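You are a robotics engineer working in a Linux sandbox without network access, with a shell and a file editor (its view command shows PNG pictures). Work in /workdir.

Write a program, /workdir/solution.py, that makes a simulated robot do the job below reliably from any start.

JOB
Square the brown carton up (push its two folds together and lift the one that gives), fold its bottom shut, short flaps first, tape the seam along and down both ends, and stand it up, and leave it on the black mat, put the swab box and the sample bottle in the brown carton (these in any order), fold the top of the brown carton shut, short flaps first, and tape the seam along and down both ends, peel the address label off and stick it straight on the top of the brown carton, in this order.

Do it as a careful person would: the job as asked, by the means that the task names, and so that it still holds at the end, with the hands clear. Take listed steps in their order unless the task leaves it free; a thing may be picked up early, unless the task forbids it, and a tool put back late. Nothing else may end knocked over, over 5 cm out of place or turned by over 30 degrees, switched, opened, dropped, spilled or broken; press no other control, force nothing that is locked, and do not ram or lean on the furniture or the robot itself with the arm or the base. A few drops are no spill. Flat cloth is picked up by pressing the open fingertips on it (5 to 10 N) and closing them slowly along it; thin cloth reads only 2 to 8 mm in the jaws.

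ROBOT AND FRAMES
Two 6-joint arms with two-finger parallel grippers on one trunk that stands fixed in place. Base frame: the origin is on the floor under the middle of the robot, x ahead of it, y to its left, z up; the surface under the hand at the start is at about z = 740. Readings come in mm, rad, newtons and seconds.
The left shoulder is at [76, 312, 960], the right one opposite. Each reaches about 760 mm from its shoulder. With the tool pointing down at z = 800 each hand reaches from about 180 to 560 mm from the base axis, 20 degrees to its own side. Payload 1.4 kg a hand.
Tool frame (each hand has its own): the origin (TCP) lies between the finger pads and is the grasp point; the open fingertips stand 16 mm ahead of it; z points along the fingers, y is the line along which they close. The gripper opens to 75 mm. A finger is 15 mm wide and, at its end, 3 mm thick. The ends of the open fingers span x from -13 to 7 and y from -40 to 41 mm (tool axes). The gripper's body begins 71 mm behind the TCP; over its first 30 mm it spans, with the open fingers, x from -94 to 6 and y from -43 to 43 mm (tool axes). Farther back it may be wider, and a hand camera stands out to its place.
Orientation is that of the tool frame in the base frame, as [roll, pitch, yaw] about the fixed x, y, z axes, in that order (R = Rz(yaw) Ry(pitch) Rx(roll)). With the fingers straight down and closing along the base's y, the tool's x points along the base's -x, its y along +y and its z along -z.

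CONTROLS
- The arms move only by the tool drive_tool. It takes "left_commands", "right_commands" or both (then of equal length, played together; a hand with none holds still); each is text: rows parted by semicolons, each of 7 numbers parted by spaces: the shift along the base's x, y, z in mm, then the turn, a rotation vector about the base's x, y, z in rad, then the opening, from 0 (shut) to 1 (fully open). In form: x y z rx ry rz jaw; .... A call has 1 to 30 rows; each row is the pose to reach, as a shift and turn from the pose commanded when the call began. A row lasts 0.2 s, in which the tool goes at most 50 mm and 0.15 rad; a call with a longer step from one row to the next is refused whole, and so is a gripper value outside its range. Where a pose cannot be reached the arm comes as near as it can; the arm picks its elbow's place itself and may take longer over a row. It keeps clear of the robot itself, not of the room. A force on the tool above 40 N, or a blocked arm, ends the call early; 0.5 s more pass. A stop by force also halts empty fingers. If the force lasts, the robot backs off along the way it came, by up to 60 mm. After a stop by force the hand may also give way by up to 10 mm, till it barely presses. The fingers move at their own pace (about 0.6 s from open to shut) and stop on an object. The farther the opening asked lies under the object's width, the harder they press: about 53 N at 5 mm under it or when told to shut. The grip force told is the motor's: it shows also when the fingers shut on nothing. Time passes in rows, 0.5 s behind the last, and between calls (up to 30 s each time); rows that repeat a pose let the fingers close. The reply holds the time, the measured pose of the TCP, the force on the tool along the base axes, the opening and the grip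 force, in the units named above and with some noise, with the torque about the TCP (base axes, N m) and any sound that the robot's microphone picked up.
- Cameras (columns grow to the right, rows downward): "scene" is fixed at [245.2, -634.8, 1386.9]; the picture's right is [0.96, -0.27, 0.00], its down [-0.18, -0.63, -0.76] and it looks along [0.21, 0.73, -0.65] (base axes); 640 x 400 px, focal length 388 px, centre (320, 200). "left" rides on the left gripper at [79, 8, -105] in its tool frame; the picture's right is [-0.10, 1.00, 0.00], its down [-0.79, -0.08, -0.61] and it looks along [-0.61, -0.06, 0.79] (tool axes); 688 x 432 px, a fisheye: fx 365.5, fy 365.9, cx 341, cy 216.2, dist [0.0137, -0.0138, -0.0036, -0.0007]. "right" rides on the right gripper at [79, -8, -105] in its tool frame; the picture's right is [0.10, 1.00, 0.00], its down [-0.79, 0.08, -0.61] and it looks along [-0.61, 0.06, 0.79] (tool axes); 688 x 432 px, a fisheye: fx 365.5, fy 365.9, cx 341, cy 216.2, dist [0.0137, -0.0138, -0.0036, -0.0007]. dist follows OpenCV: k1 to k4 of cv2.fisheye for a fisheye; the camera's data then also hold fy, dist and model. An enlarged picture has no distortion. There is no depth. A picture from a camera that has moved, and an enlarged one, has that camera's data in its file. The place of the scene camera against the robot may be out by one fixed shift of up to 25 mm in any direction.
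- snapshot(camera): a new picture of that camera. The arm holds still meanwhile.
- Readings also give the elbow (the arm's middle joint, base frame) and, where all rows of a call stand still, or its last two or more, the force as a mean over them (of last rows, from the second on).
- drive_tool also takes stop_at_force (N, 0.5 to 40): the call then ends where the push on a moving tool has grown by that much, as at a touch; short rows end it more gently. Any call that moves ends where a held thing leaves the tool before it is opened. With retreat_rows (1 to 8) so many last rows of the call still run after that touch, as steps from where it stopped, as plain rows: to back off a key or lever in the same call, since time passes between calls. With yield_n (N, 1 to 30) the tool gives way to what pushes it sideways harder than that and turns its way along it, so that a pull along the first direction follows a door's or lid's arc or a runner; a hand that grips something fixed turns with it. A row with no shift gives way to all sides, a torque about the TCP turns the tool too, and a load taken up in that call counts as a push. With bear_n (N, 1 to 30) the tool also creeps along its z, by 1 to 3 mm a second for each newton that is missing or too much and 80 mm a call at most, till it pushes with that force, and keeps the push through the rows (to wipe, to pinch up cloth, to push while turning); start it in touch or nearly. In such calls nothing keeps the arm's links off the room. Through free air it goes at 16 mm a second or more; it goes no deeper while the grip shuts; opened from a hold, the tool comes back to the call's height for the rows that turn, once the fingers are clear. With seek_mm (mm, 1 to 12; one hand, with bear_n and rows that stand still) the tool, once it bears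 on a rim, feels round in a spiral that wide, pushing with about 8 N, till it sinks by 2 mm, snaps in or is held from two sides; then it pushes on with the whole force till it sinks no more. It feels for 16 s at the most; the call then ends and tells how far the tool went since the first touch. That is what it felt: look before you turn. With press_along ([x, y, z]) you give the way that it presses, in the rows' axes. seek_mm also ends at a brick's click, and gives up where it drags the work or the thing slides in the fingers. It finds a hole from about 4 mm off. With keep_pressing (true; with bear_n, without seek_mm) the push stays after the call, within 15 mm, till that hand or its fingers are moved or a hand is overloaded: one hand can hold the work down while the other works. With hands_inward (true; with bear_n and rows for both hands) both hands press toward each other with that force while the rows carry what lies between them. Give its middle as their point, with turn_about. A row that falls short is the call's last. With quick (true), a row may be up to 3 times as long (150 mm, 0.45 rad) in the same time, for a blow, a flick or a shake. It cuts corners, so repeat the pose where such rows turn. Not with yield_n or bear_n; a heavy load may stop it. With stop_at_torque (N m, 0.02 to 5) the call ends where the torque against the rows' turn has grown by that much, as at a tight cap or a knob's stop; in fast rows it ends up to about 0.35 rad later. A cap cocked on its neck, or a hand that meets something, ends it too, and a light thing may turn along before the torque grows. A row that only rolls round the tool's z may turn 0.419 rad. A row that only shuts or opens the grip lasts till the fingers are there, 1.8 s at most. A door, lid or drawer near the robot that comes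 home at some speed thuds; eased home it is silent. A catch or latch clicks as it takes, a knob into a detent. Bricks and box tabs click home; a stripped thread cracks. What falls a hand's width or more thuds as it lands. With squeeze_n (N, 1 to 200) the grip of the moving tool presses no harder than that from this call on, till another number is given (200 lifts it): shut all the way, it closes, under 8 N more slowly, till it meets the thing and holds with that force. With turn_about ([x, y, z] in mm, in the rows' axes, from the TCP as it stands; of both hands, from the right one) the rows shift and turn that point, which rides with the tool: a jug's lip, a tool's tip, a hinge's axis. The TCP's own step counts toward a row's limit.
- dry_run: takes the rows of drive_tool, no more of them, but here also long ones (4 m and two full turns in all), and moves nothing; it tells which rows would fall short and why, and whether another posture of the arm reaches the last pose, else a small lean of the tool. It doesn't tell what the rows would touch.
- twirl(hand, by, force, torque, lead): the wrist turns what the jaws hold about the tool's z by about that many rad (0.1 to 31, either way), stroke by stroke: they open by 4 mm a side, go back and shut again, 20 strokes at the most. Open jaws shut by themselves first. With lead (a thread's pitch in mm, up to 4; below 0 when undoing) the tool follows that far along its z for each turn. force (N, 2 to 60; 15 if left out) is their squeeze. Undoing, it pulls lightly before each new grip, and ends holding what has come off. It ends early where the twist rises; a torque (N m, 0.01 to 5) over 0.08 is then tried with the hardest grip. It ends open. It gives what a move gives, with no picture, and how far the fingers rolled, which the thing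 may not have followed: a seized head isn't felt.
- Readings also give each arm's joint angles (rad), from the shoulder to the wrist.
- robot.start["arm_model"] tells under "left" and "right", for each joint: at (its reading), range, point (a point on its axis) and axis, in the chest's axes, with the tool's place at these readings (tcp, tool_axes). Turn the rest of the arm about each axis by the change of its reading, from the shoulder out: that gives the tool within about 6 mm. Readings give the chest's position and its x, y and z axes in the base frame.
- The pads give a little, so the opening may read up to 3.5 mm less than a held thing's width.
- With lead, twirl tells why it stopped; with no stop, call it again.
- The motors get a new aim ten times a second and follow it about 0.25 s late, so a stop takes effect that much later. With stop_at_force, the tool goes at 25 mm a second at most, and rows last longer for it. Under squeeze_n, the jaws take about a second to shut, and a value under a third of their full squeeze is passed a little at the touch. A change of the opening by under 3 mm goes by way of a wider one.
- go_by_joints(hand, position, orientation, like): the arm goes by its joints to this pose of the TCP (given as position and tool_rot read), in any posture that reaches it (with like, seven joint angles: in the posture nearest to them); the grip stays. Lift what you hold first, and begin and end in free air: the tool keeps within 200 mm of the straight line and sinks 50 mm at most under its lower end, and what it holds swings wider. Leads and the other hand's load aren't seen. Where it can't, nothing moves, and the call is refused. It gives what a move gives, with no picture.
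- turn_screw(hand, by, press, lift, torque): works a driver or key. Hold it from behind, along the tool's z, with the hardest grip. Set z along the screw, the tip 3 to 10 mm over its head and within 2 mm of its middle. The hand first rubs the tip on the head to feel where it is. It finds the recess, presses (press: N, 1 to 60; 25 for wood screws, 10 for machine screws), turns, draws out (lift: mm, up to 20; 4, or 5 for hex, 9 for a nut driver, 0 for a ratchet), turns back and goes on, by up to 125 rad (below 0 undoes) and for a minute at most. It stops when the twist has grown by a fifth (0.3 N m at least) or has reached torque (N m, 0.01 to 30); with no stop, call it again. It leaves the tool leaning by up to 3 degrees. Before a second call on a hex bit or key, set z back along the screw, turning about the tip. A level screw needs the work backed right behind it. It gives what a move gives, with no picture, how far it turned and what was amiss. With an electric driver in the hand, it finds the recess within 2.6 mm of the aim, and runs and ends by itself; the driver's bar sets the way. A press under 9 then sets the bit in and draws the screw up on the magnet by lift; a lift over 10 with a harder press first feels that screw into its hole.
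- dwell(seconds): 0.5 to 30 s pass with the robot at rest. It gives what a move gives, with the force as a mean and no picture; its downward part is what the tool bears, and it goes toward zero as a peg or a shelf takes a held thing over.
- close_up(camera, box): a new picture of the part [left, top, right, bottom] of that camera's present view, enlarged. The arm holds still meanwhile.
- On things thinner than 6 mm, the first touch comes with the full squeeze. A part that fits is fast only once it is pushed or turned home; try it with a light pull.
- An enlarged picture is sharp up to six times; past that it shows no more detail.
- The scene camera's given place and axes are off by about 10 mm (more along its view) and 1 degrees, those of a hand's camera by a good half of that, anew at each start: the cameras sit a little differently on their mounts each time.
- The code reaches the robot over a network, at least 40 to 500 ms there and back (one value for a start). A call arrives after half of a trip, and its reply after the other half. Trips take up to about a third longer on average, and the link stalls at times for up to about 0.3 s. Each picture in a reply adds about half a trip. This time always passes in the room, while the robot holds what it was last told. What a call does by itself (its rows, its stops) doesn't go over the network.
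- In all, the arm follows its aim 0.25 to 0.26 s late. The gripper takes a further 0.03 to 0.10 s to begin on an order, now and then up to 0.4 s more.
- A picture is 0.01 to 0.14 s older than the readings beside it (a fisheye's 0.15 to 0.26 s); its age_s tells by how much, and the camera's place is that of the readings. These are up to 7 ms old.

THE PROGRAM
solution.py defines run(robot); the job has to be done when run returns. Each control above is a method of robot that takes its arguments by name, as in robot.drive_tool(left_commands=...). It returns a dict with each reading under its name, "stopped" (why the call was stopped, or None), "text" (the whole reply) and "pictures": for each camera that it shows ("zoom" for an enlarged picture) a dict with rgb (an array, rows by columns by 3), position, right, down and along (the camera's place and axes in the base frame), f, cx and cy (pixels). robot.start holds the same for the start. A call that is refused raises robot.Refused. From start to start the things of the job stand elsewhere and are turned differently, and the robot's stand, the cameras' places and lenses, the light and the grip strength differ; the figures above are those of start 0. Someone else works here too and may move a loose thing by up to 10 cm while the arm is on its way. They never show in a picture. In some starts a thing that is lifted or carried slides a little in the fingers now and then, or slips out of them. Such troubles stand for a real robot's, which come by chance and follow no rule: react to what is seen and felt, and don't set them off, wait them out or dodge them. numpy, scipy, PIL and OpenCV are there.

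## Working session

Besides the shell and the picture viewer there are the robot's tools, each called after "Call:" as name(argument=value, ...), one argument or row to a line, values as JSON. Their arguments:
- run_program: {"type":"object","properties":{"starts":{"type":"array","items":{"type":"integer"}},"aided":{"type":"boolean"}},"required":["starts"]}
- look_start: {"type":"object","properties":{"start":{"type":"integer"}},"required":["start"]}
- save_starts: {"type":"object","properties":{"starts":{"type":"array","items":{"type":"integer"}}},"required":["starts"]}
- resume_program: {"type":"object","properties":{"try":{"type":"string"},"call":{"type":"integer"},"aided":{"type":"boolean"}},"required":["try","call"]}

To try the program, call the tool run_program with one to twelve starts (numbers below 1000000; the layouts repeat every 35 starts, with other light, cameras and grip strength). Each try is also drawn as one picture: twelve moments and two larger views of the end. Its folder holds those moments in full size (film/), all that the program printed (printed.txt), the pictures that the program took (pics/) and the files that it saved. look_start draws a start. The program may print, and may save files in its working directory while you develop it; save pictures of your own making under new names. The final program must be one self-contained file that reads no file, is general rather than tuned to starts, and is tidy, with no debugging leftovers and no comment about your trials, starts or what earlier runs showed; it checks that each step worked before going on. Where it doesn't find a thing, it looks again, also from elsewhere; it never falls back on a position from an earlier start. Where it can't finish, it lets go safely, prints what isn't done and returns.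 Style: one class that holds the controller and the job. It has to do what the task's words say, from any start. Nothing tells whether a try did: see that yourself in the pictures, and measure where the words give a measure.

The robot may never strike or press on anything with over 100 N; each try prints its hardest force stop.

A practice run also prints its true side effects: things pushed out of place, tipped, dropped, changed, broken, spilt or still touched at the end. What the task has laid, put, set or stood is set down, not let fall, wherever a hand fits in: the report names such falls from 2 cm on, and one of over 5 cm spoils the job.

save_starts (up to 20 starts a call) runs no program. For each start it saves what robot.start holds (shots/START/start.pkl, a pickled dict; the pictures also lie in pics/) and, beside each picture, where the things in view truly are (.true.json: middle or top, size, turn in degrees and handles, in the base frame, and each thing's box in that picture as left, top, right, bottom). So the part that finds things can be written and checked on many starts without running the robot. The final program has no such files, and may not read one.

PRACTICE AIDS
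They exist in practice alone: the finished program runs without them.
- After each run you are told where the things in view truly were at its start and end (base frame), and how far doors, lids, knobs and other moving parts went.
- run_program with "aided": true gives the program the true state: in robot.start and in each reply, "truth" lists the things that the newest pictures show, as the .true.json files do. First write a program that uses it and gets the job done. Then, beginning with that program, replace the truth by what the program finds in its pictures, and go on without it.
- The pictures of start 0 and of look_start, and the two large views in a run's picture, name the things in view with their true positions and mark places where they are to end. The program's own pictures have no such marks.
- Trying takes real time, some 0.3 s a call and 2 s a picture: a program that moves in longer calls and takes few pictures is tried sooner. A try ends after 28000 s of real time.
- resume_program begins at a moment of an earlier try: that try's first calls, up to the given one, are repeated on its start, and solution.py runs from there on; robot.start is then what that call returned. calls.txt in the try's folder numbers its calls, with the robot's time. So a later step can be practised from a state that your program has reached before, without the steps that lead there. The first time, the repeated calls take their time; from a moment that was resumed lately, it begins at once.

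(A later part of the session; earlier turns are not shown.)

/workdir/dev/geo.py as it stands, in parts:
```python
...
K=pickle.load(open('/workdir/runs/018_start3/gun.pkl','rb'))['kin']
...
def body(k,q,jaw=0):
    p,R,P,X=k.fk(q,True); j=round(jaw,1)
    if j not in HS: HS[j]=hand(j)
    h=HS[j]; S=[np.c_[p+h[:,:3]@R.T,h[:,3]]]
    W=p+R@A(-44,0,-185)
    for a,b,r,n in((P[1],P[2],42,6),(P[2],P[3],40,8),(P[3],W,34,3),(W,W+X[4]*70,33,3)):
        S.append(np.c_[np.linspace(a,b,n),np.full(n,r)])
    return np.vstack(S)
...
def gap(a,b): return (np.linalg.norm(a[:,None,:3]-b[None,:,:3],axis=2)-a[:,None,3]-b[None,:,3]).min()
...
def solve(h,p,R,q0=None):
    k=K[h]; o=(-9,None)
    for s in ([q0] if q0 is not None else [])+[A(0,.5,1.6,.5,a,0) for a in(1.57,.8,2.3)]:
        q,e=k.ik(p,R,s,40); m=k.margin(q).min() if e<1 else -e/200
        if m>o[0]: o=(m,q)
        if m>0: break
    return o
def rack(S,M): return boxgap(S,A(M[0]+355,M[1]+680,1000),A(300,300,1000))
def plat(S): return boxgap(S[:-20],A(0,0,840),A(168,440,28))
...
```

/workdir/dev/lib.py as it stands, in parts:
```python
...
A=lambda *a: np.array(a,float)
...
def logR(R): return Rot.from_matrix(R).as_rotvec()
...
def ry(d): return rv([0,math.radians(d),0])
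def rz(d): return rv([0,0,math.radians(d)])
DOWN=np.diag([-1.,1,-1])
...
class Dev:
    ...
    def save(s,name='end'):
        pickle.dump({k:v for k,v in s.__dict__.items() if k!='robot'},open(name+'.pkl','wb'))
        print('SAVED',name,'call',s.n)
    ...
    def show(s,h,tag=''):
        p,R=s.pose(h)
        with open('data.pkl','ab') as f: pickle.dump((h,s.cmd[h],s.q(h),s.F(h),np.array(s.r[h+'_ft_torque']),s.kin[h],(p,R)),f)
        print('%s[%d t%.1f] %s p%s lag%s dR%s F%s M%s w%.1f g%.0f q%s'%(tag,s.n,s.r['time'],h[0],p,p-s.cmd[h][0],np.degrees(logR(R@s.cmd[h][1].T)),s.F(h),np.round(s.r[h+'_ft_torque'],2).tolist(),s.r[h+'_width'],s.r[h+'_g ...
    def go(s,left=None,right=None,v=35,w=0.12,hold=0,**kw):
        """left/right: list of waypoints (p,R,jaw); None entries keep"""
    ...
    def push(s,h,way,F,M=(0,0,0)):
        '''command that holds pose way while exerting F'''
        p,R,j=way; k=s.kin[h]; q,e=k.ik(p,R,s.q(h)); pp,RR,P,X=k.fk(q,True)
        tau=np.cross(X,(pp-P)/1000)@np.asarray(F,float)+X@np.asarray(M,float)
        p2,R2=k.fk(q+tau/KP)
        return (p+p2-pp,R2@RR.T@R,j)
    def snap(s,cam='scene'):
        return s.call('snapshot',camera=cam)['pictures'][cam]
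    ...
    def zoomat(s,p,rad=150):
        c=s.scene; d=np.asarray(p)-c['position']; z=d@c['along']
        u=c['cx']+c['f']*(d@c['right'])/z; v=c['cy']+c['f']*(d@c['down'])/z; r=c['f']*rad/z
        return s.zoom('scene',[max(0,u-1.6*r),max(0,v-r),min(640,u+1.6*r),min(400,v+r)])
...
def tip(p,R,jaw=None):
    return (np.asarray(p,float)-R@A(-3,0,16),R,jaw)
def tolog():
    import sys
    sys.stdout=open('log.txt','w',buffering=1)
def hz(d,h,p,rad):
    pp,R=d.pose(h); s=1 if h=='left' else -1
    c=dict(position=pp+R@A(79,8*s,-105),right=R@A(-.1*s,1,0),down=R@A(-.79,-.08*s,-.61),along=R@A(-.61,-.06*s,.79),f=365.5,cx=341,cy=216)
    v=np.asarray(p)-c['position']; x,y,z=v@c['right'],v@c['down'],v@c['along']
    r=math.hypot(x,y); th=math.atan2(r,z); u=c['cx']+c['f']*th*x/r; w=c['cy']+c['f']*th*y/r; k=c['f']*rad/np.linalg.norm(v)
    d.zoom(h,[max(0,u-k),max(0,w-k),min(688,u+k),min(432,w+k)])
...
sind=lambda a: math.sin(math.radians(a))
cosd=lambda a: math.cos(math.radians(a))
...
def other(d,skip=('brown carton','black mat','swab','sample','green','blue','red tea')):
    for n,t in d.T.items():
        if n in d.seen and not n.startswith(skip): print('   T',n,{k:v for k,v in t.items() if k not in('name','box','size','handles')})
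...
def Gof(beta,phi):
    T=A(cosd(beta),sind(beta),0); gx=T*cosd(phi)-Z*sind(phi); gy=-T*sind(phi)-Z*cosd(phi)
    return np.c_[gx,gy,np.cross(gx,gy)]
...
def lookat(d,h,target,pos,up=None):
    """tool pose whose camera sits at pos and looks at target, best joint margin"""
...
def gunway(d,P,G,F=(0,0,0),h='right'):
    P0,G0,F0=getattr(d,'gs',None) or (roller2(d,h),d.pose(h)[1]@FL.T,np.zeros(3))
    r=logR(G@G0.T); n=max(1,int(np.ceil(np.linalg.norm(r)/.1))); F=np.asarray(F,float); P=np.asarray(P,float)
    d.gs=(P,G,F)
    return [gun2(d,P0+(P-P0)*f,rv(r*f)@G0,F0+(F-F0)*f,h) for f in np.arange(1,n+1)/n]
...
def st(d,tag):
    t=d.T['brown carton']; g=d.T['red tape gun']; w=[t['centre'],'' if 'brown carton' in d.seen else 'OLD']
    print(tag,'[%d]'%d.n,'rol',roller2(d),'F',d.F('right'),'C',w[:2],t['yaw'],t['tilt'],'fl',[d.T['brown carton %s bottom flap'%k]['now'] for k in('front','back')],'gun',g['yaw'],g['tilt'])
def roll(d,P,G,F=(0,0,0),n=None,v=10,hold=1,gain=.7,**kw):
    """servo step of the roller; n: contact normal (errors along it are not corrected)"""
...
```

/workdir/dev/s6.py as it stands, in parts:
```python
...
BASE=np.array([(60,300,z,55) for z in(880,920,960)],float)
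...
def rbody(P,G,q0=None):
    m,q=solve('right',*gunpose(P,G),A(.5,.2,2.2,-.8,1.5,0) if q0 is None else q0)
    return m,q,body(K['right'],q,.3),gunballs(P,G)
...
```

```bash
cd /workdir/dev; cat > s7.py <<'E'
from s6 import *
for Cxy,M in(((414,-21),(385,0)),((400,-40),(335,50)),((450,-40),(435,50)),((430,-80),(435,-50)),((500,-150),(535,-150))):
   for beta in(90,98,106):
    T=A(cosd(beta),sind(beta),0); N=A(sind(beta),-cosd(beta),0); out=[]
    for top in(916,846):
      C=A(*Cxy,top)
      ms=min(rbody(C-116*T+Z*dz,Gof(beta,80))[0] for dz in(-55,20))
      best=[]; Ls=[]
      for s,t,yaw,tilt,sp in itertools.product((-50,0),(0,),(-65,-50,-40,-30),(25,35,45,55),(0,)):
            R=rz(yaw)@ry(-tilt)@DOWN@rz(sp); p=tip(C+s*T+t*N,R)[0]
            ml,q=solve('left',p,R)
            if ml>0.1: Ls.append((s,t,yaw,tilt,ml,body(K['left'],q)))
      for f in(136,145,155,165):
        Rb=[rbody(C+116*T+Z*dz,Gof(beta,f)) for dz in(-55,0)]
        mr=min(x[0] for x in Rb)
        if mr<0.05: continue
        S=np.vstack([x[2] for x in Rb]); Gn=np.vstack([x[3] for x in Rb]); gb=gap(S,BASE); pl=min(plat(np.vstack([x[3],x[2][:-6],np.zeros((20,4))])) for x in Rb)
        for s,t,yaw,tilt,ml,L in Ls:
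            g=gap(L,S); gg=gap(L,Gn)
            best.append((min(g,gg,gb,pl+20,mr*200,ml*200),f,s,t,yaw,tilt,round(g),round(gg),round(gb),round(pl),round(mr,2),round(ml,2)))
      out.append('start %.2f far %s'%(ms,' '.join('%g'%round(float(x),2) for x in max(best)) if best else None))
    print(Cxy,beta,' | '.join(out)); sys.stdout.flush()
E
time python3 s7.py
```

```text
(414, -21) 90 start 0.36 far 0.2 136 0 0 -40 35 0 24 94 50 0.3 1.04 | start 0.18 far 47.06 145 0 0 -30 35 47 48 86 50 0.29 1.26
(414, -21) 98 start 0.41 far 30.04 165 0 0 -30 55 30 46 39 48 0.33 0.95 | start 0.25 far 30.25 155 0 0 -30 45 30 51 45 17 0.36 1.03
(414, -21) 106 start 0.49 far 5.2 145 0 0 -40 55 5 17 47 50 0.47 0.93 | start 0.35 far 16.24 136 0 0 -30 35 16 21 71 50 0.49 1.26
(400, -40) 90 start 0.30 far 41.1 155 0 0 -30 45 48 57 72 50 0.21 1.2 | start 0.11 far 50.84 155 0 0 -40 35 54 59 71 31 0.26 1.26
(400, -40) 98 start 0.36 far 16.95 165 0 0 -30 55 17 46 29 46 0.33 0.98 | start 0.18 far 20.31 155 0 0 -30 45 20 51 38 14 0.34 1.05
(400, -40) 106 start 0.44 far 9.87 136 0 0 -50 35 10 14 78 50 0.48 1.03 | start 0.28 far 19.94 136 0 0 -30 35 20 21 77 50 0.48 1.25
(450, -40) 90 start 0.44 far 23.06 145 0 0 -30 35 23 48 126 50 0.29 0.95 | start 0.28 far 43.21 145 0 0 -40 25 43 50 125 50 0.36 0.87
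(450, -40) 98 start 0.51 far 50.99 165 0 0 -30 45 51 55 77 50 0.41 1.28 | start 0.35 far 51.29 155 0 0 -30 35 51 60 85 35 0.43 1.19
(450, -40) 106 start 0.60 far 25.04 155 0 0 -40 55 25 30 66 50 0.52 1.11 | start 0.37 far 35.84 155 0 0 -30 45 36 46 65 16 0.52 1.22
(430, -80) 90 start 0.35 far 57.47 165 0 0 -30 45 57 61 104 50 0.32 1.23 | start 0.18 far 48.55 155 0 0 -40 35 49 59 109 49 0.33 1.18
(430, -80) 98 start 0.43 far 35.71 165 0 0 -40 55 36 37 71 50 0.4 1.18 | start 0.27 far 38.6 155 0 0 -40 35 39 55 83 23 0.42 1.18
(430, -80) 106 start 0.53 far 26.31 155 0 0 -30 55 26 34 77 50 0.5 1.21 | start 0.35 far 32.97 155 0 0 -30 45 38 46 76 13 0.5 1.3
(500, -150) 90 start 0.58 far 23.19 165 0 0 -65 55 23 27 193 50 0.48 1.19 | start 0.36 far 32.24 165 0 0 -50 45 32 49 193 50 0.48 1.08
(500, -150) 98 start 0.69 far 28.12 165 0 0 -50 55 28 34 167 50 0.57 1.27 | start 0.39 far 39.9 165 0 0 -50 45 40 44 167 49 0.51 1.08
(500, -150) 106 start 0.74 far 34.53 165 0 0 -30 55 35 39 158 50 0.5 1.22 | start 0.44 far 35.02 155 0 0 -30 45 35 46 175 37 0.37 1.03
real	0m10.389s
user	0m9.275s
sys	0m1.221s
```

```bash
cd /workdir/dev; cat > s8.py <<'E'
from s6 import *
def pol(az,r,z,tilt):
    return tip(A(60+r*cosd(az),300+r*sind(az),z),rz(az)@ry(-tilt)@DOWN)
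def trace(W,Rb,M,n=6):
    q=None; o=[]
    for a,b in zip(W,W[1:]):
        w=(9,999,999,999)
        for f in np.linspace(0,1,n):
            p=a[0]+f*(b[0]-a[0]); R=rv(f*logR(b[1]@a[1].T))@a[1]
            m,q=solve('left',p,R,q); L=body(K['left'],q)
            w=np.minimum(w,(m,gap(L,Rb[2]),gap(L,Rb[3]),rack(L,M)))
        o.append('%.2f/%d/%d/%d'%tuple(w))
    return ' '.join(o)
if __name__=='__main__':
  print(K['left'].lim)
  for C,M,beta,f in((A(414,-21,916),(385,0),90,138),(A(430,-70,916),(435,-50),96,155),(A(430,-70,846),(435,-50),96,150),(A(400,-45,916),(335,50),94,155),(A(500,-150,916),(535,-150),96,160)):
    T=A(cosd(beta),sind(beta),0); Rb=rbody(C+120*T-Z*10,Gof(beta,f))
    az=np.degrees(np.arctan2(C[1]-300,C[0]-60)); r=np.hypot(C[1]-300,C[0]-60)
    print(C,az,r,Rb[0])
    for z,rr,t in((1200,400,85),(1240,420,95),(1280,400,100),(1200,330,75)):
        W=[pol(40,300,1000,35),pol(30,rr,z,t),pol(0,rr,z,t),pol(az,rr,z,t),pol(az,r,1080,65),tip(C+Z*40,rz(-35)@ry(-40)@DOWN),tip(C,rz(-35)@ry(-40)@DOWN)]
        print('   ',z,rr,t,trace(W,Rb,M))
E
time python3 s8.py
```

```text
[[-2.6  3. ]
 [-1.5  2.1]
 [ 0.   3.1]
 [-1.5  1.5]
 [ 0.   3.1]
 [-2.1  2.1]]
[414. -21. 916.] -42.20110148642365 477.8671363464954 0.29750718679595733
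    1200 400 85 0.72/96/148/33 1.03/-11/56/1 0.99/-13/56/67 1.05/-8/61/274 1.03/29/32/274 1.03/7/31/280
    1240 420 95 0.72/97/153/15 1.03/-2/31/-7 1.01/-22/31/57 1.06/19/61/274 1.03/29/32/274 1.03/7/31/280
    1280 400 100 0.72/96/160/31 1.02/13/51/0 0.98/0/51/70 1.07/17/61/274 1.03/29/32/274 1.03/7/31/280
    1200 330 75 0.72/87/160/93 0.92/19/61/69 0.89/8/61/92 0.95/-33/61/270 1.03/29/32/274 1.03/7/31/280
[430. -70. 916.] -45.0 523.2590180780452 0.38610973269184257
    1200 400 85 0.72/84/153/83 1.03/21/65/40 0.98/14/65/41 1.05/22/67/282 0.96/36/59/285 0.96/34/58/294
    1240 420 95 0.72/84/157/65 1.03/39/53/20 1.00/21/53/29 1.06/44/67/283 0.96/36/59/285 0.96/34/58/294
    1280 400 100 0.72/84/161/81 1.02/60/84/39 0.97/50/84/40 1.07/47/67/281 0.96/36/59/285 0.96/34/58/294
    1200 330 75 0.72/84/160/143 0.92/76/119/104 0.88/53/119/104 0.95/11/67/281 0.96/36/59/285 0.96/34/58/294
[430. -70. 846.] -45.0 523.2590180780452 0.39510056164590335
    1200 400 85 0.72/92/184/83 1.03/71/104/40 0.98/59/104/41 1.05/49/92/282 1.21/49/49/285 1.21/41/49/294
    1240 420 95 0.72/92/184/65 1.03/84/101/20 1.00/73/101/29 1.06/63/92/283 1.21/49/49/285 1.21/41/49/294
    1280 400 100 0.72/92/184/81 1.02/84/132/39 0.97/82/132/40 1.07/65/92/281 1.21/49/49/285 1.21/41/49/294
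    1200 330 75 0.72/92/184/143 0.92/84/169/104 0.88/82/169/104 0.95/43/92/281 1.21/49/49/285 1.21/41/49/294
[400. -45. 916.] -45.4182099414971 484.38104834933415 0.30292308698657644
    1200 400 85 0.72/53/124/-16 1.03/7/52/-27 0.98/7/52/87 1.05/33/71/286 1.02/27/60/286 1.02/24/59/289
    1240 420 95 0.72/53/128/-34 1.03/38/47/-40 1.00/34/47/86 1.06/49/71/286 1.02/27/60/286 1.02/24/59/289
    1280 400 100 0.72/53/131/-18 1.02/47/78/-29 0.97/46/78/88 1.07/49/71/286 1.02/27/60/286 1.02/24/59/289
    1200 330 75 0.72/53/130/43 0.92/47/119/34 0.88/46/119/107 0.95/18/71/286 1.02/27/60/286 1.02/24/59/289
[ 500. -150.  916.] -45.64374571417538 629.3647591023825 0.5535862584050935
    1200 400 85 0.72/180/251/183 1.03/107/151/130 0.98/39/143/130 1.01/11/69/286 -0.04/-10/62/290 -0.04/-37/62/302
    1240 420 95 0.72/180/252/165 1.03/100/133/109 1.00/42/133/109 1.01/26/69/286 -0.04/-10/62/290 -0.04/-37/62/302
    1280 400 100 0.72/180/259/181 1.02/121/157/128 0.97/69/157/128 1.01/33/69/286 -0.04/-10/62/290 -0.04/-37/62/302
    1200 330 75 0.72/180/258/243 0.92/142/173/200 0.88/109/168/200 0.95/16/69/286 -0.04/-10/62/290 -0.04/-37/62/302
real	0m2.963s
user	0m3.039s
sys	0m0.060s
```

```bash
cd /workdir; cat >> dev/lib.py <<'E'
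def pol(az,r,z,tilt,jaw=0):
    return tip(A(60+r*cosd(az),300+r*sind(az),z),rz(az)@ry(-tilt)@DOWN,jaw)
E
cat > solution.py <<'E'
import sys; sys.path.insert(0,'/workdir/dev')
from geo import *
def run(robot):
    tolog()
    d=Dev(robot,'/workdir/runs/038_start3/past.pkl'); d.strict=0
    C=A(414,-21,916); E=C[1]-103.5; Y=A(0,1,0); X=414; E2=E+207
    G=Gof(90,138); d.gb=d.gb+A(0,5,0); RL=rz(-38)@ry(-38)@DOWN
    roll(d,(X,E2+19,905),G,(0,0,-2),v=4,gain=.4); st(d,'down')
    W=[pol(40,300,1000,35),pol(30,330,1250,85),pol(-42,330,1270,85),pol(-42,440,1220,80),pol(-42,478,1080,65),tip(C+Z*40,RL)]
    d.go(left=W); st(d,'left'); 
    d.go(left=[tip(C,RL),d.push('left',tip(C,RL,0),(0,0,-20))],v=8,hold=2); d.show('left'); st(d,'held')
    d.zoomat(C+Z*80,250); d.save('held')
    for z in(903,890,876,862):
        roll(d,(X,E2+12,z),G,(0,-5.5,-2),Y,v=5,gain=.5); st(d,'down')
    roll(d,(X,E2+20,870),G,v=5,gain=.5); st(d,'off')
    d.go(left=W[::-1][:4]); d.save('down')
    for phi in(128,122,116,110):
        r=roll(d,(X,E2+20,872),Gof(90,phi),v=7,gain=.4); st(d,'cut %d'%phi)
        if 'snap' in r['text']: break
    G=Gof(90,110)
    roll(d,(X,E2+60,880),G); st(d,'off')
    roll(d,(X,E2+50,960),G); st(d,'off')
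    d.go(right=gunway(d,(X,-200,990),Gof(90,80))); st(d,'off')
    d.save('cut')
    p=lookat(d,'left',A(414,E2,890),A(340,240,960))
    d.go(left=[pol(-20,300,1100,50),p]); d.snap('left'); d.zoomat(A(X,E,900),70)
E
```

```text
(no output)
```

Call:
resume_program(
  try="runs/038_start3",
  call=141,
  aided=true,
)

```text
start 3: the program ran to its end; ended at 441 s after 21 calls; force stops 0; side effects: tape gun is still touched; picture: runs/041_start3/film.png
truly, at the start (base frame, mm): brown carton middle [380.0, 70.0, 744.0], turned -90.0 degrees; black mat top [385.0, 0.0, 742.0], turned -90.0 degrees; swab box middle [307.0, 259.0, 760.0], turned 50.0 degrees; brown carton inside top [335.0, 70.0, 815.0], turned -90.0 degrees; sample bottle middle [425.0, 329.0, 777.0], turned 29.0 degrees; address label middle [540.0, 275.0, 815.0], turned -90.0 degrees; brown carton back bottom flap middle [294.0, -70.0, 753.0], turned to 0.0 degrees (shut 90.0, open 0.0); brown carton front bottom flap middle [294.0, 70.0, 744.0], turned to 0.0 degrees (shut 90.0, open 0.0); brown carton right bottom flap middle [298.0, -100.0, 746.0], turned to -0.0 degrees (shut 90.0, open 0.0); brown carton left bottom flap middle [298.0, 100.0, 750.0], turned to 0.0 degrees (shut 90.0, open 0.0); brown carton back wall middle [380.0, -70.0, 753.0], turned to 178.0 degrees (shut 90.0, open 0.0); brown carton right wall middle [380.0, -100.0, 746.0], turned to 2.0 degrees (shut 90.0, open 0.0); brown carton left wall middle [380.0, 100.0, 750.0], turned to 2.0 degrees (shut 90.0, open 0.0); brown carton back top flap middle [466.0, -70.0, 753.0], turned to 0.0 degrees (shut 90.0, open 0.0); brown carton left top flap middle [462.0, 100.0, 750.0], turned to 0.0 degrees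 (shut 90.0, open 0.0); brown carton right top flap middle [462.0, -100.0, 746.0], turned to -0.0 degrees (shut 90.0, open 0.0)
truly, at the end (base frame, mm): brown carton middle [338.0, -39.0, 863.0], turned -90.0 degrees; swab box middle [307.0, 261.0, 760.0], turned 49.0 degrees; brown carton inside top [409.0, -39.0, 908.0], turned -90.0 degrees; sample bottle middle [425.0, 329.0, 777.0], turned 29.0 degrees; address label middle [540.0, 275.0, 815.0], turned -90.0 degrees; red tape gun middle [409.0, 150.0, 1023.0], turned -92.0 degrees; brown carton front bottom flap middle [373.0, -39.0, 913.0], turned to 90.8 degrees (shut 90.0, open 0.0); brown carton back bottom flap middle [446.0, -42.0, 914.0], turned to 89.9 degrees (shut 90.0, open 0.0); brown carton back wall middle [481.0, -42.0, 863.0], turned to 91.3 degrees (shut 90.0, open 0.0); brown carton right bottom flap middle [410.0, -107.0, 905.0], turned to 97.7 degrees (shut 90.0, open 0.0); label feeder middle [566.0, 275.0, 777.0], turned -90.0 degrees; brown carton front top flap middle [341.0, -39.0, 777.0], turned to 5.1 degrees (shut 90.0, open 0.0); brown carton back top flap middle [482.0, -42.0, 777.0], turned to -0.0 degrees (shut 90.0, open 0.0); brown carton right wall middle [410.0, -142.0, 863.0], turned to 88.7 degrees (shut 90.0, open 0.0); brown carton right top flap middle [409.0, -142.0, 781.0], turned to 0.2 degrees (shut 90.0, open 0.0)
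truly, parts that move: brown carton back bottom flap turns from 90 (shut) to 0 (open) degrees: 0 at the start, 0 to 90.1 on the way, 89.9 at the end; brown carton front bottom flap turns from 90 (shut) to 0 (open) degrees: 0 at the start, 0 to 90.9 on the way, 90.8 at the end; brown carton right bottom flap turns from 90 (shut) to 0 (open) degrees: -0 at the start, -0 to 97.9 on the way, 97.7 at the end; brown carton left bottom flap turns from 90 (shut) to 0 (open) degrees: 0 at the start, 0 to 100 on the way, 100 at the end; brown carton back wall turns from 90 (shut) to 0 (open) degrees: 178 at the start, 91.3 to 178 on the way, 91.3 at the end; brown carton right wall turns from 90 (shut) to 0 (open) degrees: 2 at the start, 2 to 88.7 on the way, 88.7 at the end; brown carton left wall turns from 90 (shut) to 0 (open) degrees: 2 at the start, 2 to 88.7 on the way, 88.7 at the end; brown carton back top flap turns from 90 (shut) to 0 (open) degrees: 0 at the start, -2.9 to 1 on the way, -0 at the end
```

```bash
cd /workdir; K=3 C=2 S=1 ./last
```

```text
/workdir/runs/041_start3
down [142] rol [408.9 100.2 897.9] F [-3.2 -9.6 -4.6] C [[344.0, -21.0, 863.0], ''] -90.0 90 fl [90.8, 90.0] gun -90.0 91
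left [144] rol [409.  100.9 898.5] F [-0.7 -1.3 -4. ] C [[344.0, -21.0, 863.0], ''] -90.0 90 fl [90.8, 90.0] gun -90.0 91
[145 t415.9] l p[400.6  -8.3 921.7] lag[ 29.1 -23.9  27. ] dR[-7.1 -8.2  0.7] F[-1.7  1.8 20.4] M[-0.05, -0.14, -0.05] w0.1 g41 q[0.75, 0.34, 1.75, 0.41, 1.63, 0.08]
held [145] rol [409.  100.9 898.6] F [-0.7 -0.1 -4.8] C [[345.0, -21.0, 863.0], ''] -90.0 90 fl [90.8, 90.0] gun -90.0 91
SAVED held call 146
   [147] right hand out of reach, approached as far as the arm can: row 4 (row 4: the arm would meet the other arm; short by 6.0 mm and 0.052 rad)
down [147] rol [410.2  94.4 900.2] F [ 2.1  7.7 -4.3] C [[345.0, -21.0, 863.0], ''] -90.0 90 fl [90.8, 90.0] gun -90.0 91
   [148] right hand out of reach, approached as far as the arm can: row 1 (row 1: the arm would meet the other arm; short by 4.0 mm and 0.035 rad)
down [148] rol [410.1  94.5 900.3] F [ 3.   7.3 -3.5] C [[345.0, -21.0, 863.0], ''] -90.0 90 fl [90.8, 90.0] gun -90.0 91
   [149] heard: rip
down [149] rol [414.   83.  883.7] F [ 0.3  9.  -3.4] C [[344.0, -27.0, 863.0], ''] -90.0 90 fl [90.8, 90.0] gun -90.0 92
   [150] heard: rip
down [150] rol [414.2  83.1 867.4] F [ 0.2  6.7 -2.1] C [[344.0, -27.0, 863.0], ''] -90.0 90 fl [90.8, 90.0] gun -89.0 92
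off [151] rol [414.   86.4 876.6] F [-1.5 -3.3 -4.5] C [[344.0, -27.0, 863.0], ''] -90.0 90 fl [90.9, 90.0] gun -90.0 91
SAVED down call 152
cut 128 [153] rol [409.3  80.2 877.5] F [ 2.3  5.9 -4.5] C [[338.0, -39.0, 863.0], ''] -90.0 90 fl [90.8, 89.9] gun -92.0 90
cut 122 [154] rol [412.4  89.1 874.7] F [ 2.3  9.  -4. ] C [[338.0, -39.0, 863.0], ''] -90.0 90 fl [90.8, 89.9] gun -92.0 90
cut 116 [155] rol [412.3  92.8 871.2] F [ 1.9  3.9 -3. ] C [[338.0, -39.0, 863.0], ''] -90.0 90 fl [90.8, 89.9] gun -92.0 90
cut 110 [156] rol [412.8  96.4 869.8] F [-1.5 -0.3 -5.5] C [[338.0, -39.0, 863.0], ''] -90.0 90 fl [90.8, 89.9] gun -92.0 90
   [157] right hand out of reach, approached as far as the arm can: row 5 (row 5: the arm would meet the other arm; short by 3.0 mm and 0.0 rad)
off [157] rol [414.9 136.9 879.4] F [-1.9 -6.3 -5.6] C [[338.0, -39.0, 863.0], ''] -90.0 90 fl [90.8, 89.9] gun -92.0 90
   [158] right hand out of reach, approached as far as the arm can: row 1 (row 1: the arm would meet the other arm; short by 9.0 mm and 0.017 rad)
off [158] rol [415.  137.3 879.5] F [-1.3 -4.1 -4.7] C [[338.0, -39.0, 863.0], ''] -90.0 90 fl [90.8, 89.9] gun -92.0 90
   [159] right hand out of reach, approached as far as the arm can: row 1 (row 1: the arm would meet the other arm; short by 29.0 mm and 0.052 rad)
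off [159] rol [415.  137.3 879.6] F [-1.5 -3.6 -4.1] C [[338.0, -39.0, 863.0], ''] -90.0 90 fl [90.8, 89.9] gun -92.0 90
SAVED cut call 159
   [160] left hand out of reach, approached as far as the arm can: row 3 (row 3: the arm would meet the other arm; short by 18.0 mm and 0.07 rad)
```

View /workdir/view/a.png

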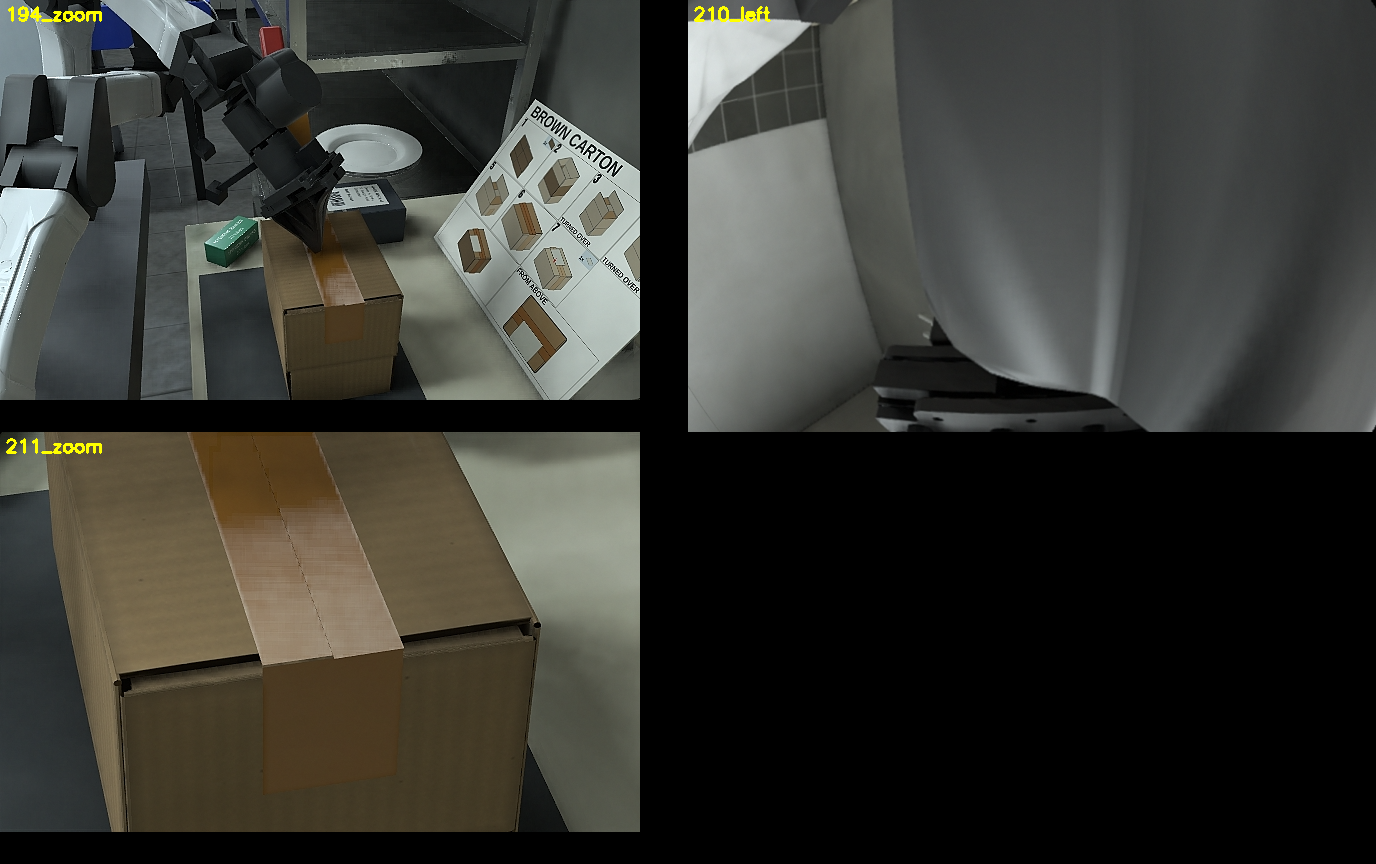

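```bash
cd /workdir
cat > solution.py <<'E'
import sys; sys.path.insert(0,'/workdir/dev')
from geo import *
def run(robot):
    tolog()
    d=Dev(robot,'/workdir/runs/041_start3/down.pkl'); d.strict=0
    X=414; st(d,'now'); c=d.T['brown carton']['centre']; E2=c[1]+103.5; X=c[0]+71.5
    d.go(left=[pol(-42,300,1320,90),pol(30,300,1320,90),pol(40,300,1000,35)])
    roll(d,(X,E2+32,874),Gof(90,130),v=7,gain=.6); st(d,'off')
    roll(d,(X,E2+32,874),Gof(90,112),v=7,gain=.6); st(d,'off')
    for y in(28,24,20,16,12,8):
        r=roll(d,(X,E2+y,874),Gof(90,112),v=4,gain=.4); st(d,'cut %d'%y)
        if 'snap' in r['text']: break
    G=Gof(90,105)
    roll(d,(X,E2+50,880),G); st(d,'off')
    roll(d,(X,E2+50,960),G); st(d,'off')
    d.go(right=gunway(d,(X,-200,990),Gof(90,80))); st(d,'off')
    d.save('cut')
    p=lookat(d,'left',A(414,E2,890),A(340,220,960))
    d.go(left=[p]); d.snap('left')
    R=rz(-90)@ry(-40)@DOWN
    d.go(left=[pol(0,300,1050,35),tip(A(500,170,960),rz(-30)@ry(-30)@DOWN,1),tip(A(530,215,900),rz(-15)@ry(-35)@DOWN,1)]); d.snap('left'); other(d,('brown','black','green','blue','red t'))
E
```

```text
(no output)
```

Call:
resume_program(
  try="runs/041_start3",
  call=152,
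  aided=true,
)

```text
start 3: the program ran to its end; ended at 463 s after 16 calls; force stops 0; side effects: tape gun is still touched; picture: runs/042_start3/film.png
truly, at the start (base frame, mm): brown carton middle [380.0, 70.0, 744.0], turned -90.0 degrees; black mat top [385.0, 0.0, 742.0], turned -90.0 degrees; swab box middle [307.0, 259.0, 760.0], turned 50.0 degrees; brown carton inside top [335.0, 70.0, 815.0], turned -90.0 degrees; sample bottle middle [425.0, 329.0, 777.0], turned 29.0 degrees; address label middle [540.0, 275.0, 815.0], turned -90.0 degrees; brown carton back bottom flap middle [294.0, -70.0, 753.0], turned to 0.0 degrees (shut 90.0, open 0.0); brown carton front bottom flap middle [294.0, 70.0, 744.0], turned to 0.0 degrees (shut 90.0, open 0.0); brown carton right bottom flap middle [298.0, -100.0, 746.0], turned to -0.0 degrees (shut 90.0, open 0.0); brown carton left bottom flap middle [298.0, 100.0, 750.0], turned to 0.0 degrees (shut 90.0, open 0.0); brown carton back wall middle [380.0, -70.0, 753.0], turned to 178.0 degrees (shut 90.0, open 0.0); brown carton right wall middle [380.0, -100.0, 746.0], turned to 2.0 degrees (shut 90.0, open 0.0); brown carton left wall middle [380.0, 100.0, 750.0], turned to 2.0 degrees (shut 90.0, open 0.0); brown carton back top flap middle [466.0, -70.0, 753.0], turned to 0.0 degrees (shut 90.0, open 0.0); brown carton left top flap middle [462.0, 100.0, 750.0], turned to 0.0 degrees (shut 90.0, open 0.0); brown carton right top flap middle [462.0, -100.0, 746.0], turned to -0.0 degrees (shut 90.0, open 0.0)
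truly, at the end (base frame, mm): brown carton middle [339.0, -42.0, 863.0], turned -90.0 degrees; black mat top [385.0, 0.0, 742.0], turned -90.0 degrees; swab box middle [307.0, 261.0, 760.0], turned 49.0 degrees; brown carton inside top [411.0, -43.0, 908.0], turned -90.0 degrees; sample bottle middle [425.0, 329.0, 777.0], turned 29.0 degrees; address label middle [540.0, 275.0, 815.0], turned -90.0 degrees; red tape gun middle [402.0, -287.0, 1129.0], turned 90.0 degrees; label feeder middle [566.0, 275.0, 777.0], turned -90.0 degrees; brown carton left wall middle [412.0, 58.0, 863.0], turned to 88.7 degrees (shut 90.0, open 0.0); brown carton left bottom flap middle [411.0, 23.0, 904.0], turned to 99.6 degrees (shut 90.0, open 0.0); brown carton left top flap middle [412.0, 57.0, 781.0], turned to 1.0 degrees (shut 90.0, open 0.0); brown carton back wall middle [483.0, -46.0, 863.0], turned to 91.3 degrees (shut 90.0, open 0.0); brown carton back bottom flap middle [447.0, -46.0, 914.0], turned to 89.9 degrees (shut 90.0, open 0.0); brown carton front bottom flap middle [375.0, -42.0, 914.0], turned to 90.8 degrees (shut 90.0, open 0.0); brown carton back top flap middle [483.0, -46.0, 777.0], turned to -0.1 degrees (shut 90.0, open 0.0); brown carton right bottom flap middle [411.0, -110.0, 905.0], turned to 97.7 degrees (shut 90.0, open 0.0)
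truly, parts that move: brown carton back bottom flap turns from 90 (shut) to 0 (open) degrees: 0 at the start, 0 to 90.1 on the way, 89.9 at the end; brown carton front bottom flap turns from 90 (shut) to 0 (open) degrees: 0 at the start, 0 to 90.9 on the way, 90.8 at the end; brown carton right bottom flap turns from 90 (shut) to 0 (open) degrees: -0 at the start, -0 to 97.9 on the way, 97.7 at the end; brown carton left bottom flap turns from 90 (shut) to 0 (open) degrees: 0 at the start, 0 to 100 on the way, 99.6 at the end; brown carton back wall turns from 90 (shut) to 0 (open) degrees: 178 at the start, 91.3 to 178 on the way, 91.3 at the end; brown carton right wall turns from 90 (shut) to 0 (open) degrees: 2 at the start, 2 to 88.7 on the way, 88.7 at the end; brown carton left wall turns from 90 (shut) to 0 (open) degrees: 2 at the start, 2 to 88.7 on the way, 88.7 at the end; brown carton back top flap turns from 90 (shut) to 0 (open) degrees: 0 at the start, -2.9 to 1 on the way, -0.1 at the end
```

```bash
cd /workdir; K=2 C=2 S=1 ./last
```

```text
/workdir/runs/042_start3
now [152] rol [412.1  79.5 880.6] F [-1.2 -1.8 -4.3] C [[339.0, -35.0, 863.0], ''] -90.0 90 fl [90.8, 89.9] gun -91.0 91
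off [154] rol [406.2  78.3 880.1] F [-1.  -0.6 -4.7] C [[339.0, -38.0, 863.0], ''] -90.0 90 fl [90.8, 89.9] gun -92.0 91
off [155] rol [409.1  89.7 871.9] F [ 0.7  3.3 -3. ] C [[339.0, -38.0, 863.0], ''] -90.0 90 fl [90.8, 89.9] gun -92.0 90
cut 28 [156] rol [410.3  92.2 875.1] F [-0.4 -2.5 -5.1] C [[339.0, -38.0, 863.0], ''] -90.0 90 fl [90.8, 89.9] gun -92.0 90
cut 24 [157] rol [410.   89.8 872.8] F [ 1.8  3.4 -4.2] C [[339.0, -38.0, 863.0], ''] -90.0 90 fl [90.8, 89.9] gun -92.0 90
cut 20 [158] rol [410.   86.8 873.1] F [ 0.4  3.3 -4.4] C [[339.0, -38.0, 863.0], ''] -90.0 90 fl [90.8, 89.9] gun -93.0 90
cut 16 [159] rol [410.4  83.  873.1] F [ 0.8  3.1 -3.6] C [[339.0, -38.0, 863.0], ''] -90.0 90 fl [90.8, 89.9] gun -93.0 90
cut 12 [160] rol [410.7  80.6 874.2] F [ 1.6  3.4 -4.9] C [[339.0, -39.0, 863.0], ''] -90.0 90 fl [90.8, 89.9] gun -92.0 90
cut 8 [161] rol [411.1  77.1 873.5] F [ 0.9  4.  -3.7] C [[339.0, -42.0, 863.0], ''] -90.0 90 fl [90.8, 89.9] gun -92.0 90
off [162] rol [411.1 119.8 880. ] F [-0.6 -3.7 -5.1] C [[339.0, -42.0, 863.0], ''] -90.0 90 fl [90.8, 89.9] gun -93.0 90
   [163] heard: snap
off [163] rol [410.1 117.3 958.6] F [-0.8 -1.7 -5.7] C [[339.0, -42.0, 863.0], ''] -90.0 90 fl [90.8, 89.9] gun -93.0 90
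off [164] rol [ 406.4 -225.5  992.2] F [ 2.1  0.3 -1.2] C [[339.0, -42.0, 863.0], ''] -90.0 90 fl [90.8, 89.9] gun 89.0 90
SAVED cut call 164
   T swab box {'centre': [307.0, 261.0, 760.0], 'yaw': 49.0, 'tilt': 0, 'foot_top_z': [740.0, 780.0]}
   T sample bottle {'centre': [425.0, 329.0, 777.0], 'yaw': 29.0, 'tilt': 0, 'foot_top_z': [740.0, 814.0]}
   T address label {'centre': [540.0, 275.0, 815.0], 'yaw': -90.0, 'tilt': 0, 'foot_top_z': [814.0, 816.0]}
   T label feeder {'centre': [566.0, 275.0, 777.0], 'yaw': -90.0, 'tilt': 0, 'foot_top_z': [740.0, 815.0]}
```

View /workdir/view/a.png

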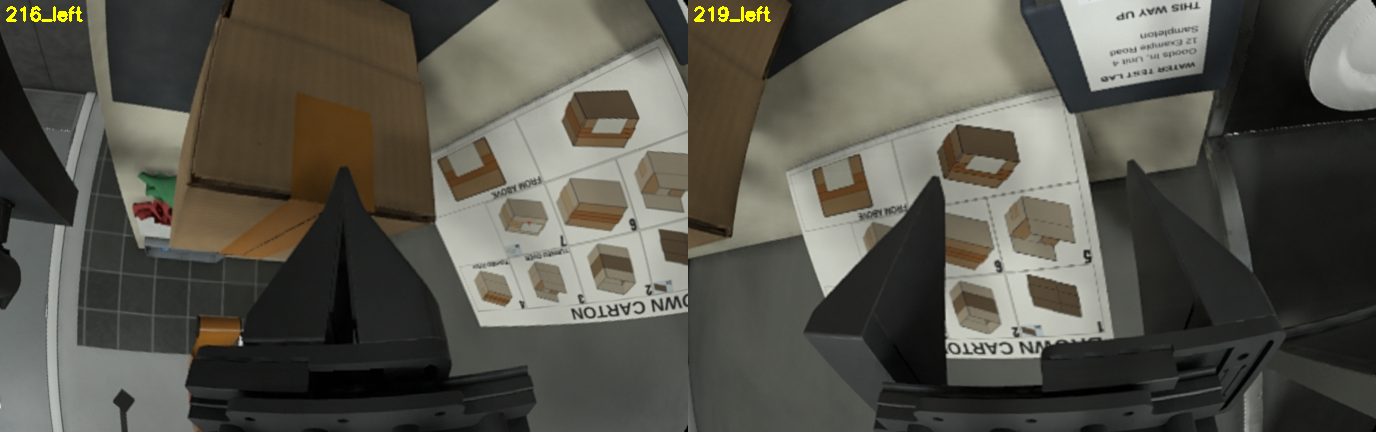

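```bash
cd /workdir
cat > solution.py <<'E'
import sys; sys.path.insert(0,'/workdir/dev')
from geo import *
def run(robot):
    tolog()
    d=Dev(robot,'/workdir/runs/042_start3/cut.pkl'); d.strict=0
    d.zoomat(A(690,-95,830),75); d.zoomat(A(530,275,800),60)
    d.go(left=[pol(0,300,1050,35,1),tip(A(470,275,900),ry(-45)@DOWN,1)]); d.snap('left'); hz(d,'left',A(510,275,815),60)
    for yaw in(-20,0,20):
      for t in(45,60,75):
        for s in(90,-90):
            print(yaw,t,s,[round(float(solve('left',*tip(P,rz(y)@ry(-t)@DOWN@rz(s))[:2])[0]),2) for P,y in((A(430,325,815),yaw),(A(630,120,815),yaw),(A(410,0,850),-90),(A(500,-100,850),-90))])
E
```

```text
(no output)
```

Call:
resume_program(
  try="runs/042_start3",
  call=164,
  aided=true,
)

```text
start 3: the program ran to its end; ended at 458 s after 5 calls; force stops 0; side effects: tape gun is still touched; picture: runs/043_start3/film.png
truly, at the start (base frame, mm): brown carton middle [380.0, 70.0, 744.0], turned -90.0 degrees; black mat top [385.0, 0.0, 742.0], turned -90.0 degrees; swab box middle [307.0, 259.0, 760.0], turned 50.0 degrees; brown carton inside top [335.0, 70.0, 815.0], turned -90.0 degrees; sample bottle middle [425.0, 329.0, 777.0], turned 29.0 degrees; address label middle [540.0, 275.0, 815.0], turned -90.0 degrees; brown carton back bottom flap middle [294.0, -70.0, 753.0], turned to 0.0 degrees (shut 90.0, open 0.0); brown carton front bottom flap middle [294.0, 70.0, 744.0], turned to 0.0 degrees (shut 90.0, open 0.0); brown carton right bottom flap middle [298.0, -100.0, 746.0], turned to -0.0 degrees (shut 90.0, open 0.0); brown carton left bottom flap middle [298.0, 100.0, 750.0], turned to 0.0 degrees (shut 90.0, open 0.0); brown carton back wall middle [380.0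, -70.0, 753.0], turned to 178.0 degrees (shut 90.0, open 0.0); brown carton right wall middle [380.0, -100.0, 746.0], turned to 2.0 degrees (shut 90.0, open 0.0); brown carton left wall middle [380.0, 100.0, 750.0], turned to 2.0 degrees (shut 90.0, open 0.0); brown carton back top flap middle [466.0, -70.0, 753.0], turned to 0.0 degrees (shut 90.0, open 0.0); brown carton left top flap middle [462.0, 100.0, 750.0], turned to 0.0 degrees (shut 90.0, open 0.0); brown carton right top flap middle [462.0, -100.0, 746.0], turned to -0.0 degrees (shut 90.0, open 0.0)
truly, at the end (base frame, mm): brown carton middle [339.0, -42.0, 863.0], turned -90.0 degrees; swab box middle [307.0, 261.0, 760.0], turned 49.0 degrees; brown carton inside top [411.0, -42.0, 908.0], turned -90.0 degrees; sample bottle middle [425.0, 329.0, 777.0], turned 29.0 degrees; address label middle [540.0, 275.0, 815.0], turned -90.0 degrees; red tape gun middle [402.0, -287.0, 1130.0], turned 90.0 degrees; label feeder middle [566.0, 275.0, 777.0], turned -90.0 degrees; brown carton left wall middle [411.0, 58.0, 863.0], turned to 88.7 degrees (shut 90.0, open 0.0); brown carton left bottom flap middle [410.0, 23.0, 904.0], turned to 99.6 degrees (shut 90.0, open 0.0); brown carton left top flap middle [411.0, 57.0, 781.0], turned to 1.0 degrees (shut 90.0, open 0.0); brown carton back bottom flap middle [447.0, -45.0, 914.0], turned to 89.9 degrees (shut 90.0, open 0.0); brown carton right bottom flap middle [411.0, -110.0, 905.0], turned to 97.7 degrees (shut 90.0, open 0.0); brown carton front bottom flap middle [375.0, -42.0, 914.0], turned to 90.8 degrees (shut 90.0, open 0.0); brown carton back wall middle [483.0, -46.0, 863.0], turned to 91.3 degrees (shut 90.0, open 0.0); brown carton right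 wall middle [410.0, -146.0, 863.0], turned to 88.7 degrees (shut 90.0, open 0.0); brown carton back top flap middle [483.0, -46.0, 777.0], turned to -0.1 degrees (shut 90.0, open 0.0)
truly, parts that move: brown carton back bottom flap turns from 90 (shut) to 0 (open) degrees: 0 at the start, 0 to 89.9 on the way, 89.9 at the end; brown carton front bottom flap turns from 90 (shut) to 0 (open) degrees: 0 at the start, 0 to 90.8 on the way, 90.8 at the end; brown carton right bottom flap turns from 90 (shut) to 0 (open) degrees: -0 at the start, -0 to 97.8 on the way, 97.7 at the end; brown carton left bottom flap turns from 90 (shut) to 0 (open) degrees: 0 at the start, 0 to 100 on the way, 99.6 at the end; brown carton back wall turns from 90 (shut) to 0 (open) degrees: 178 at the start, 91.3 to 178 on the way, 91.3 at the end; brown carton right wall turns from 90 (shut) to 0 (open) degrees: 2 at the start, 2 to 88.7 on the way, 88.7 at the end; brown carton left wall turns from 90 (shut) to 0 (open) degrees: 2 at the start, 2 to 88.7 on the way, 88.7 at the end; brown carton back top flap turns from 90 (shut) to 0 (open) degrees: 0 at the start, -0.1 to 0 on the way, -0.1 at the end
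```

```bash
cd /workdir; K=4 C=2 S=1 ./last
```

```text
/workdir/runs/043_start3
-20 45 90 [0.14, 0.51, -0.42, -0.32]
-20 45 -90 [0.57, 0.59, 0.83, 0.59]
-20 60 90 [0.18, 0.51, -0.34, -0.2]
-20 60 -90 [0.41, 0.56, 0.59, 0.65]
-20 75 90 [-0.74, 0.44, -0.09, 0.06]
-20 75 -90 [0.0, 0.46, 0.37, 0.47]
0 45 90 [0.36, 0.83, -0.42, -0.32]
0 45 -90 [0.39, 0.27, 0.83, 0.59]
0 60 90 [0.18, 0.75, -0.34, -0.2]
0 60 -90 [0.22, 0.32, 0.59, 0.65]
0 75 90 [-0.91, 0.59, -0.09, 0.06]
0 75 -90 [-0.68, 0.4, 0.37, 0.47]
20 45 90 [0.49, 0.97, -0.42, -0.32]
20 45 -90 [0.3, -0.1, 0.83, 0.59]
20 60 90 [0.32, 0.78, -0.34, -0.2]
20 60 -90 [0.16, 0.02, 0.59, 0.65]
20 75 90 [-0.25, 0.64, -0.09, 0.06]
20 75 -90 [-0.95, 0.22, 0.37, 0.47]
```

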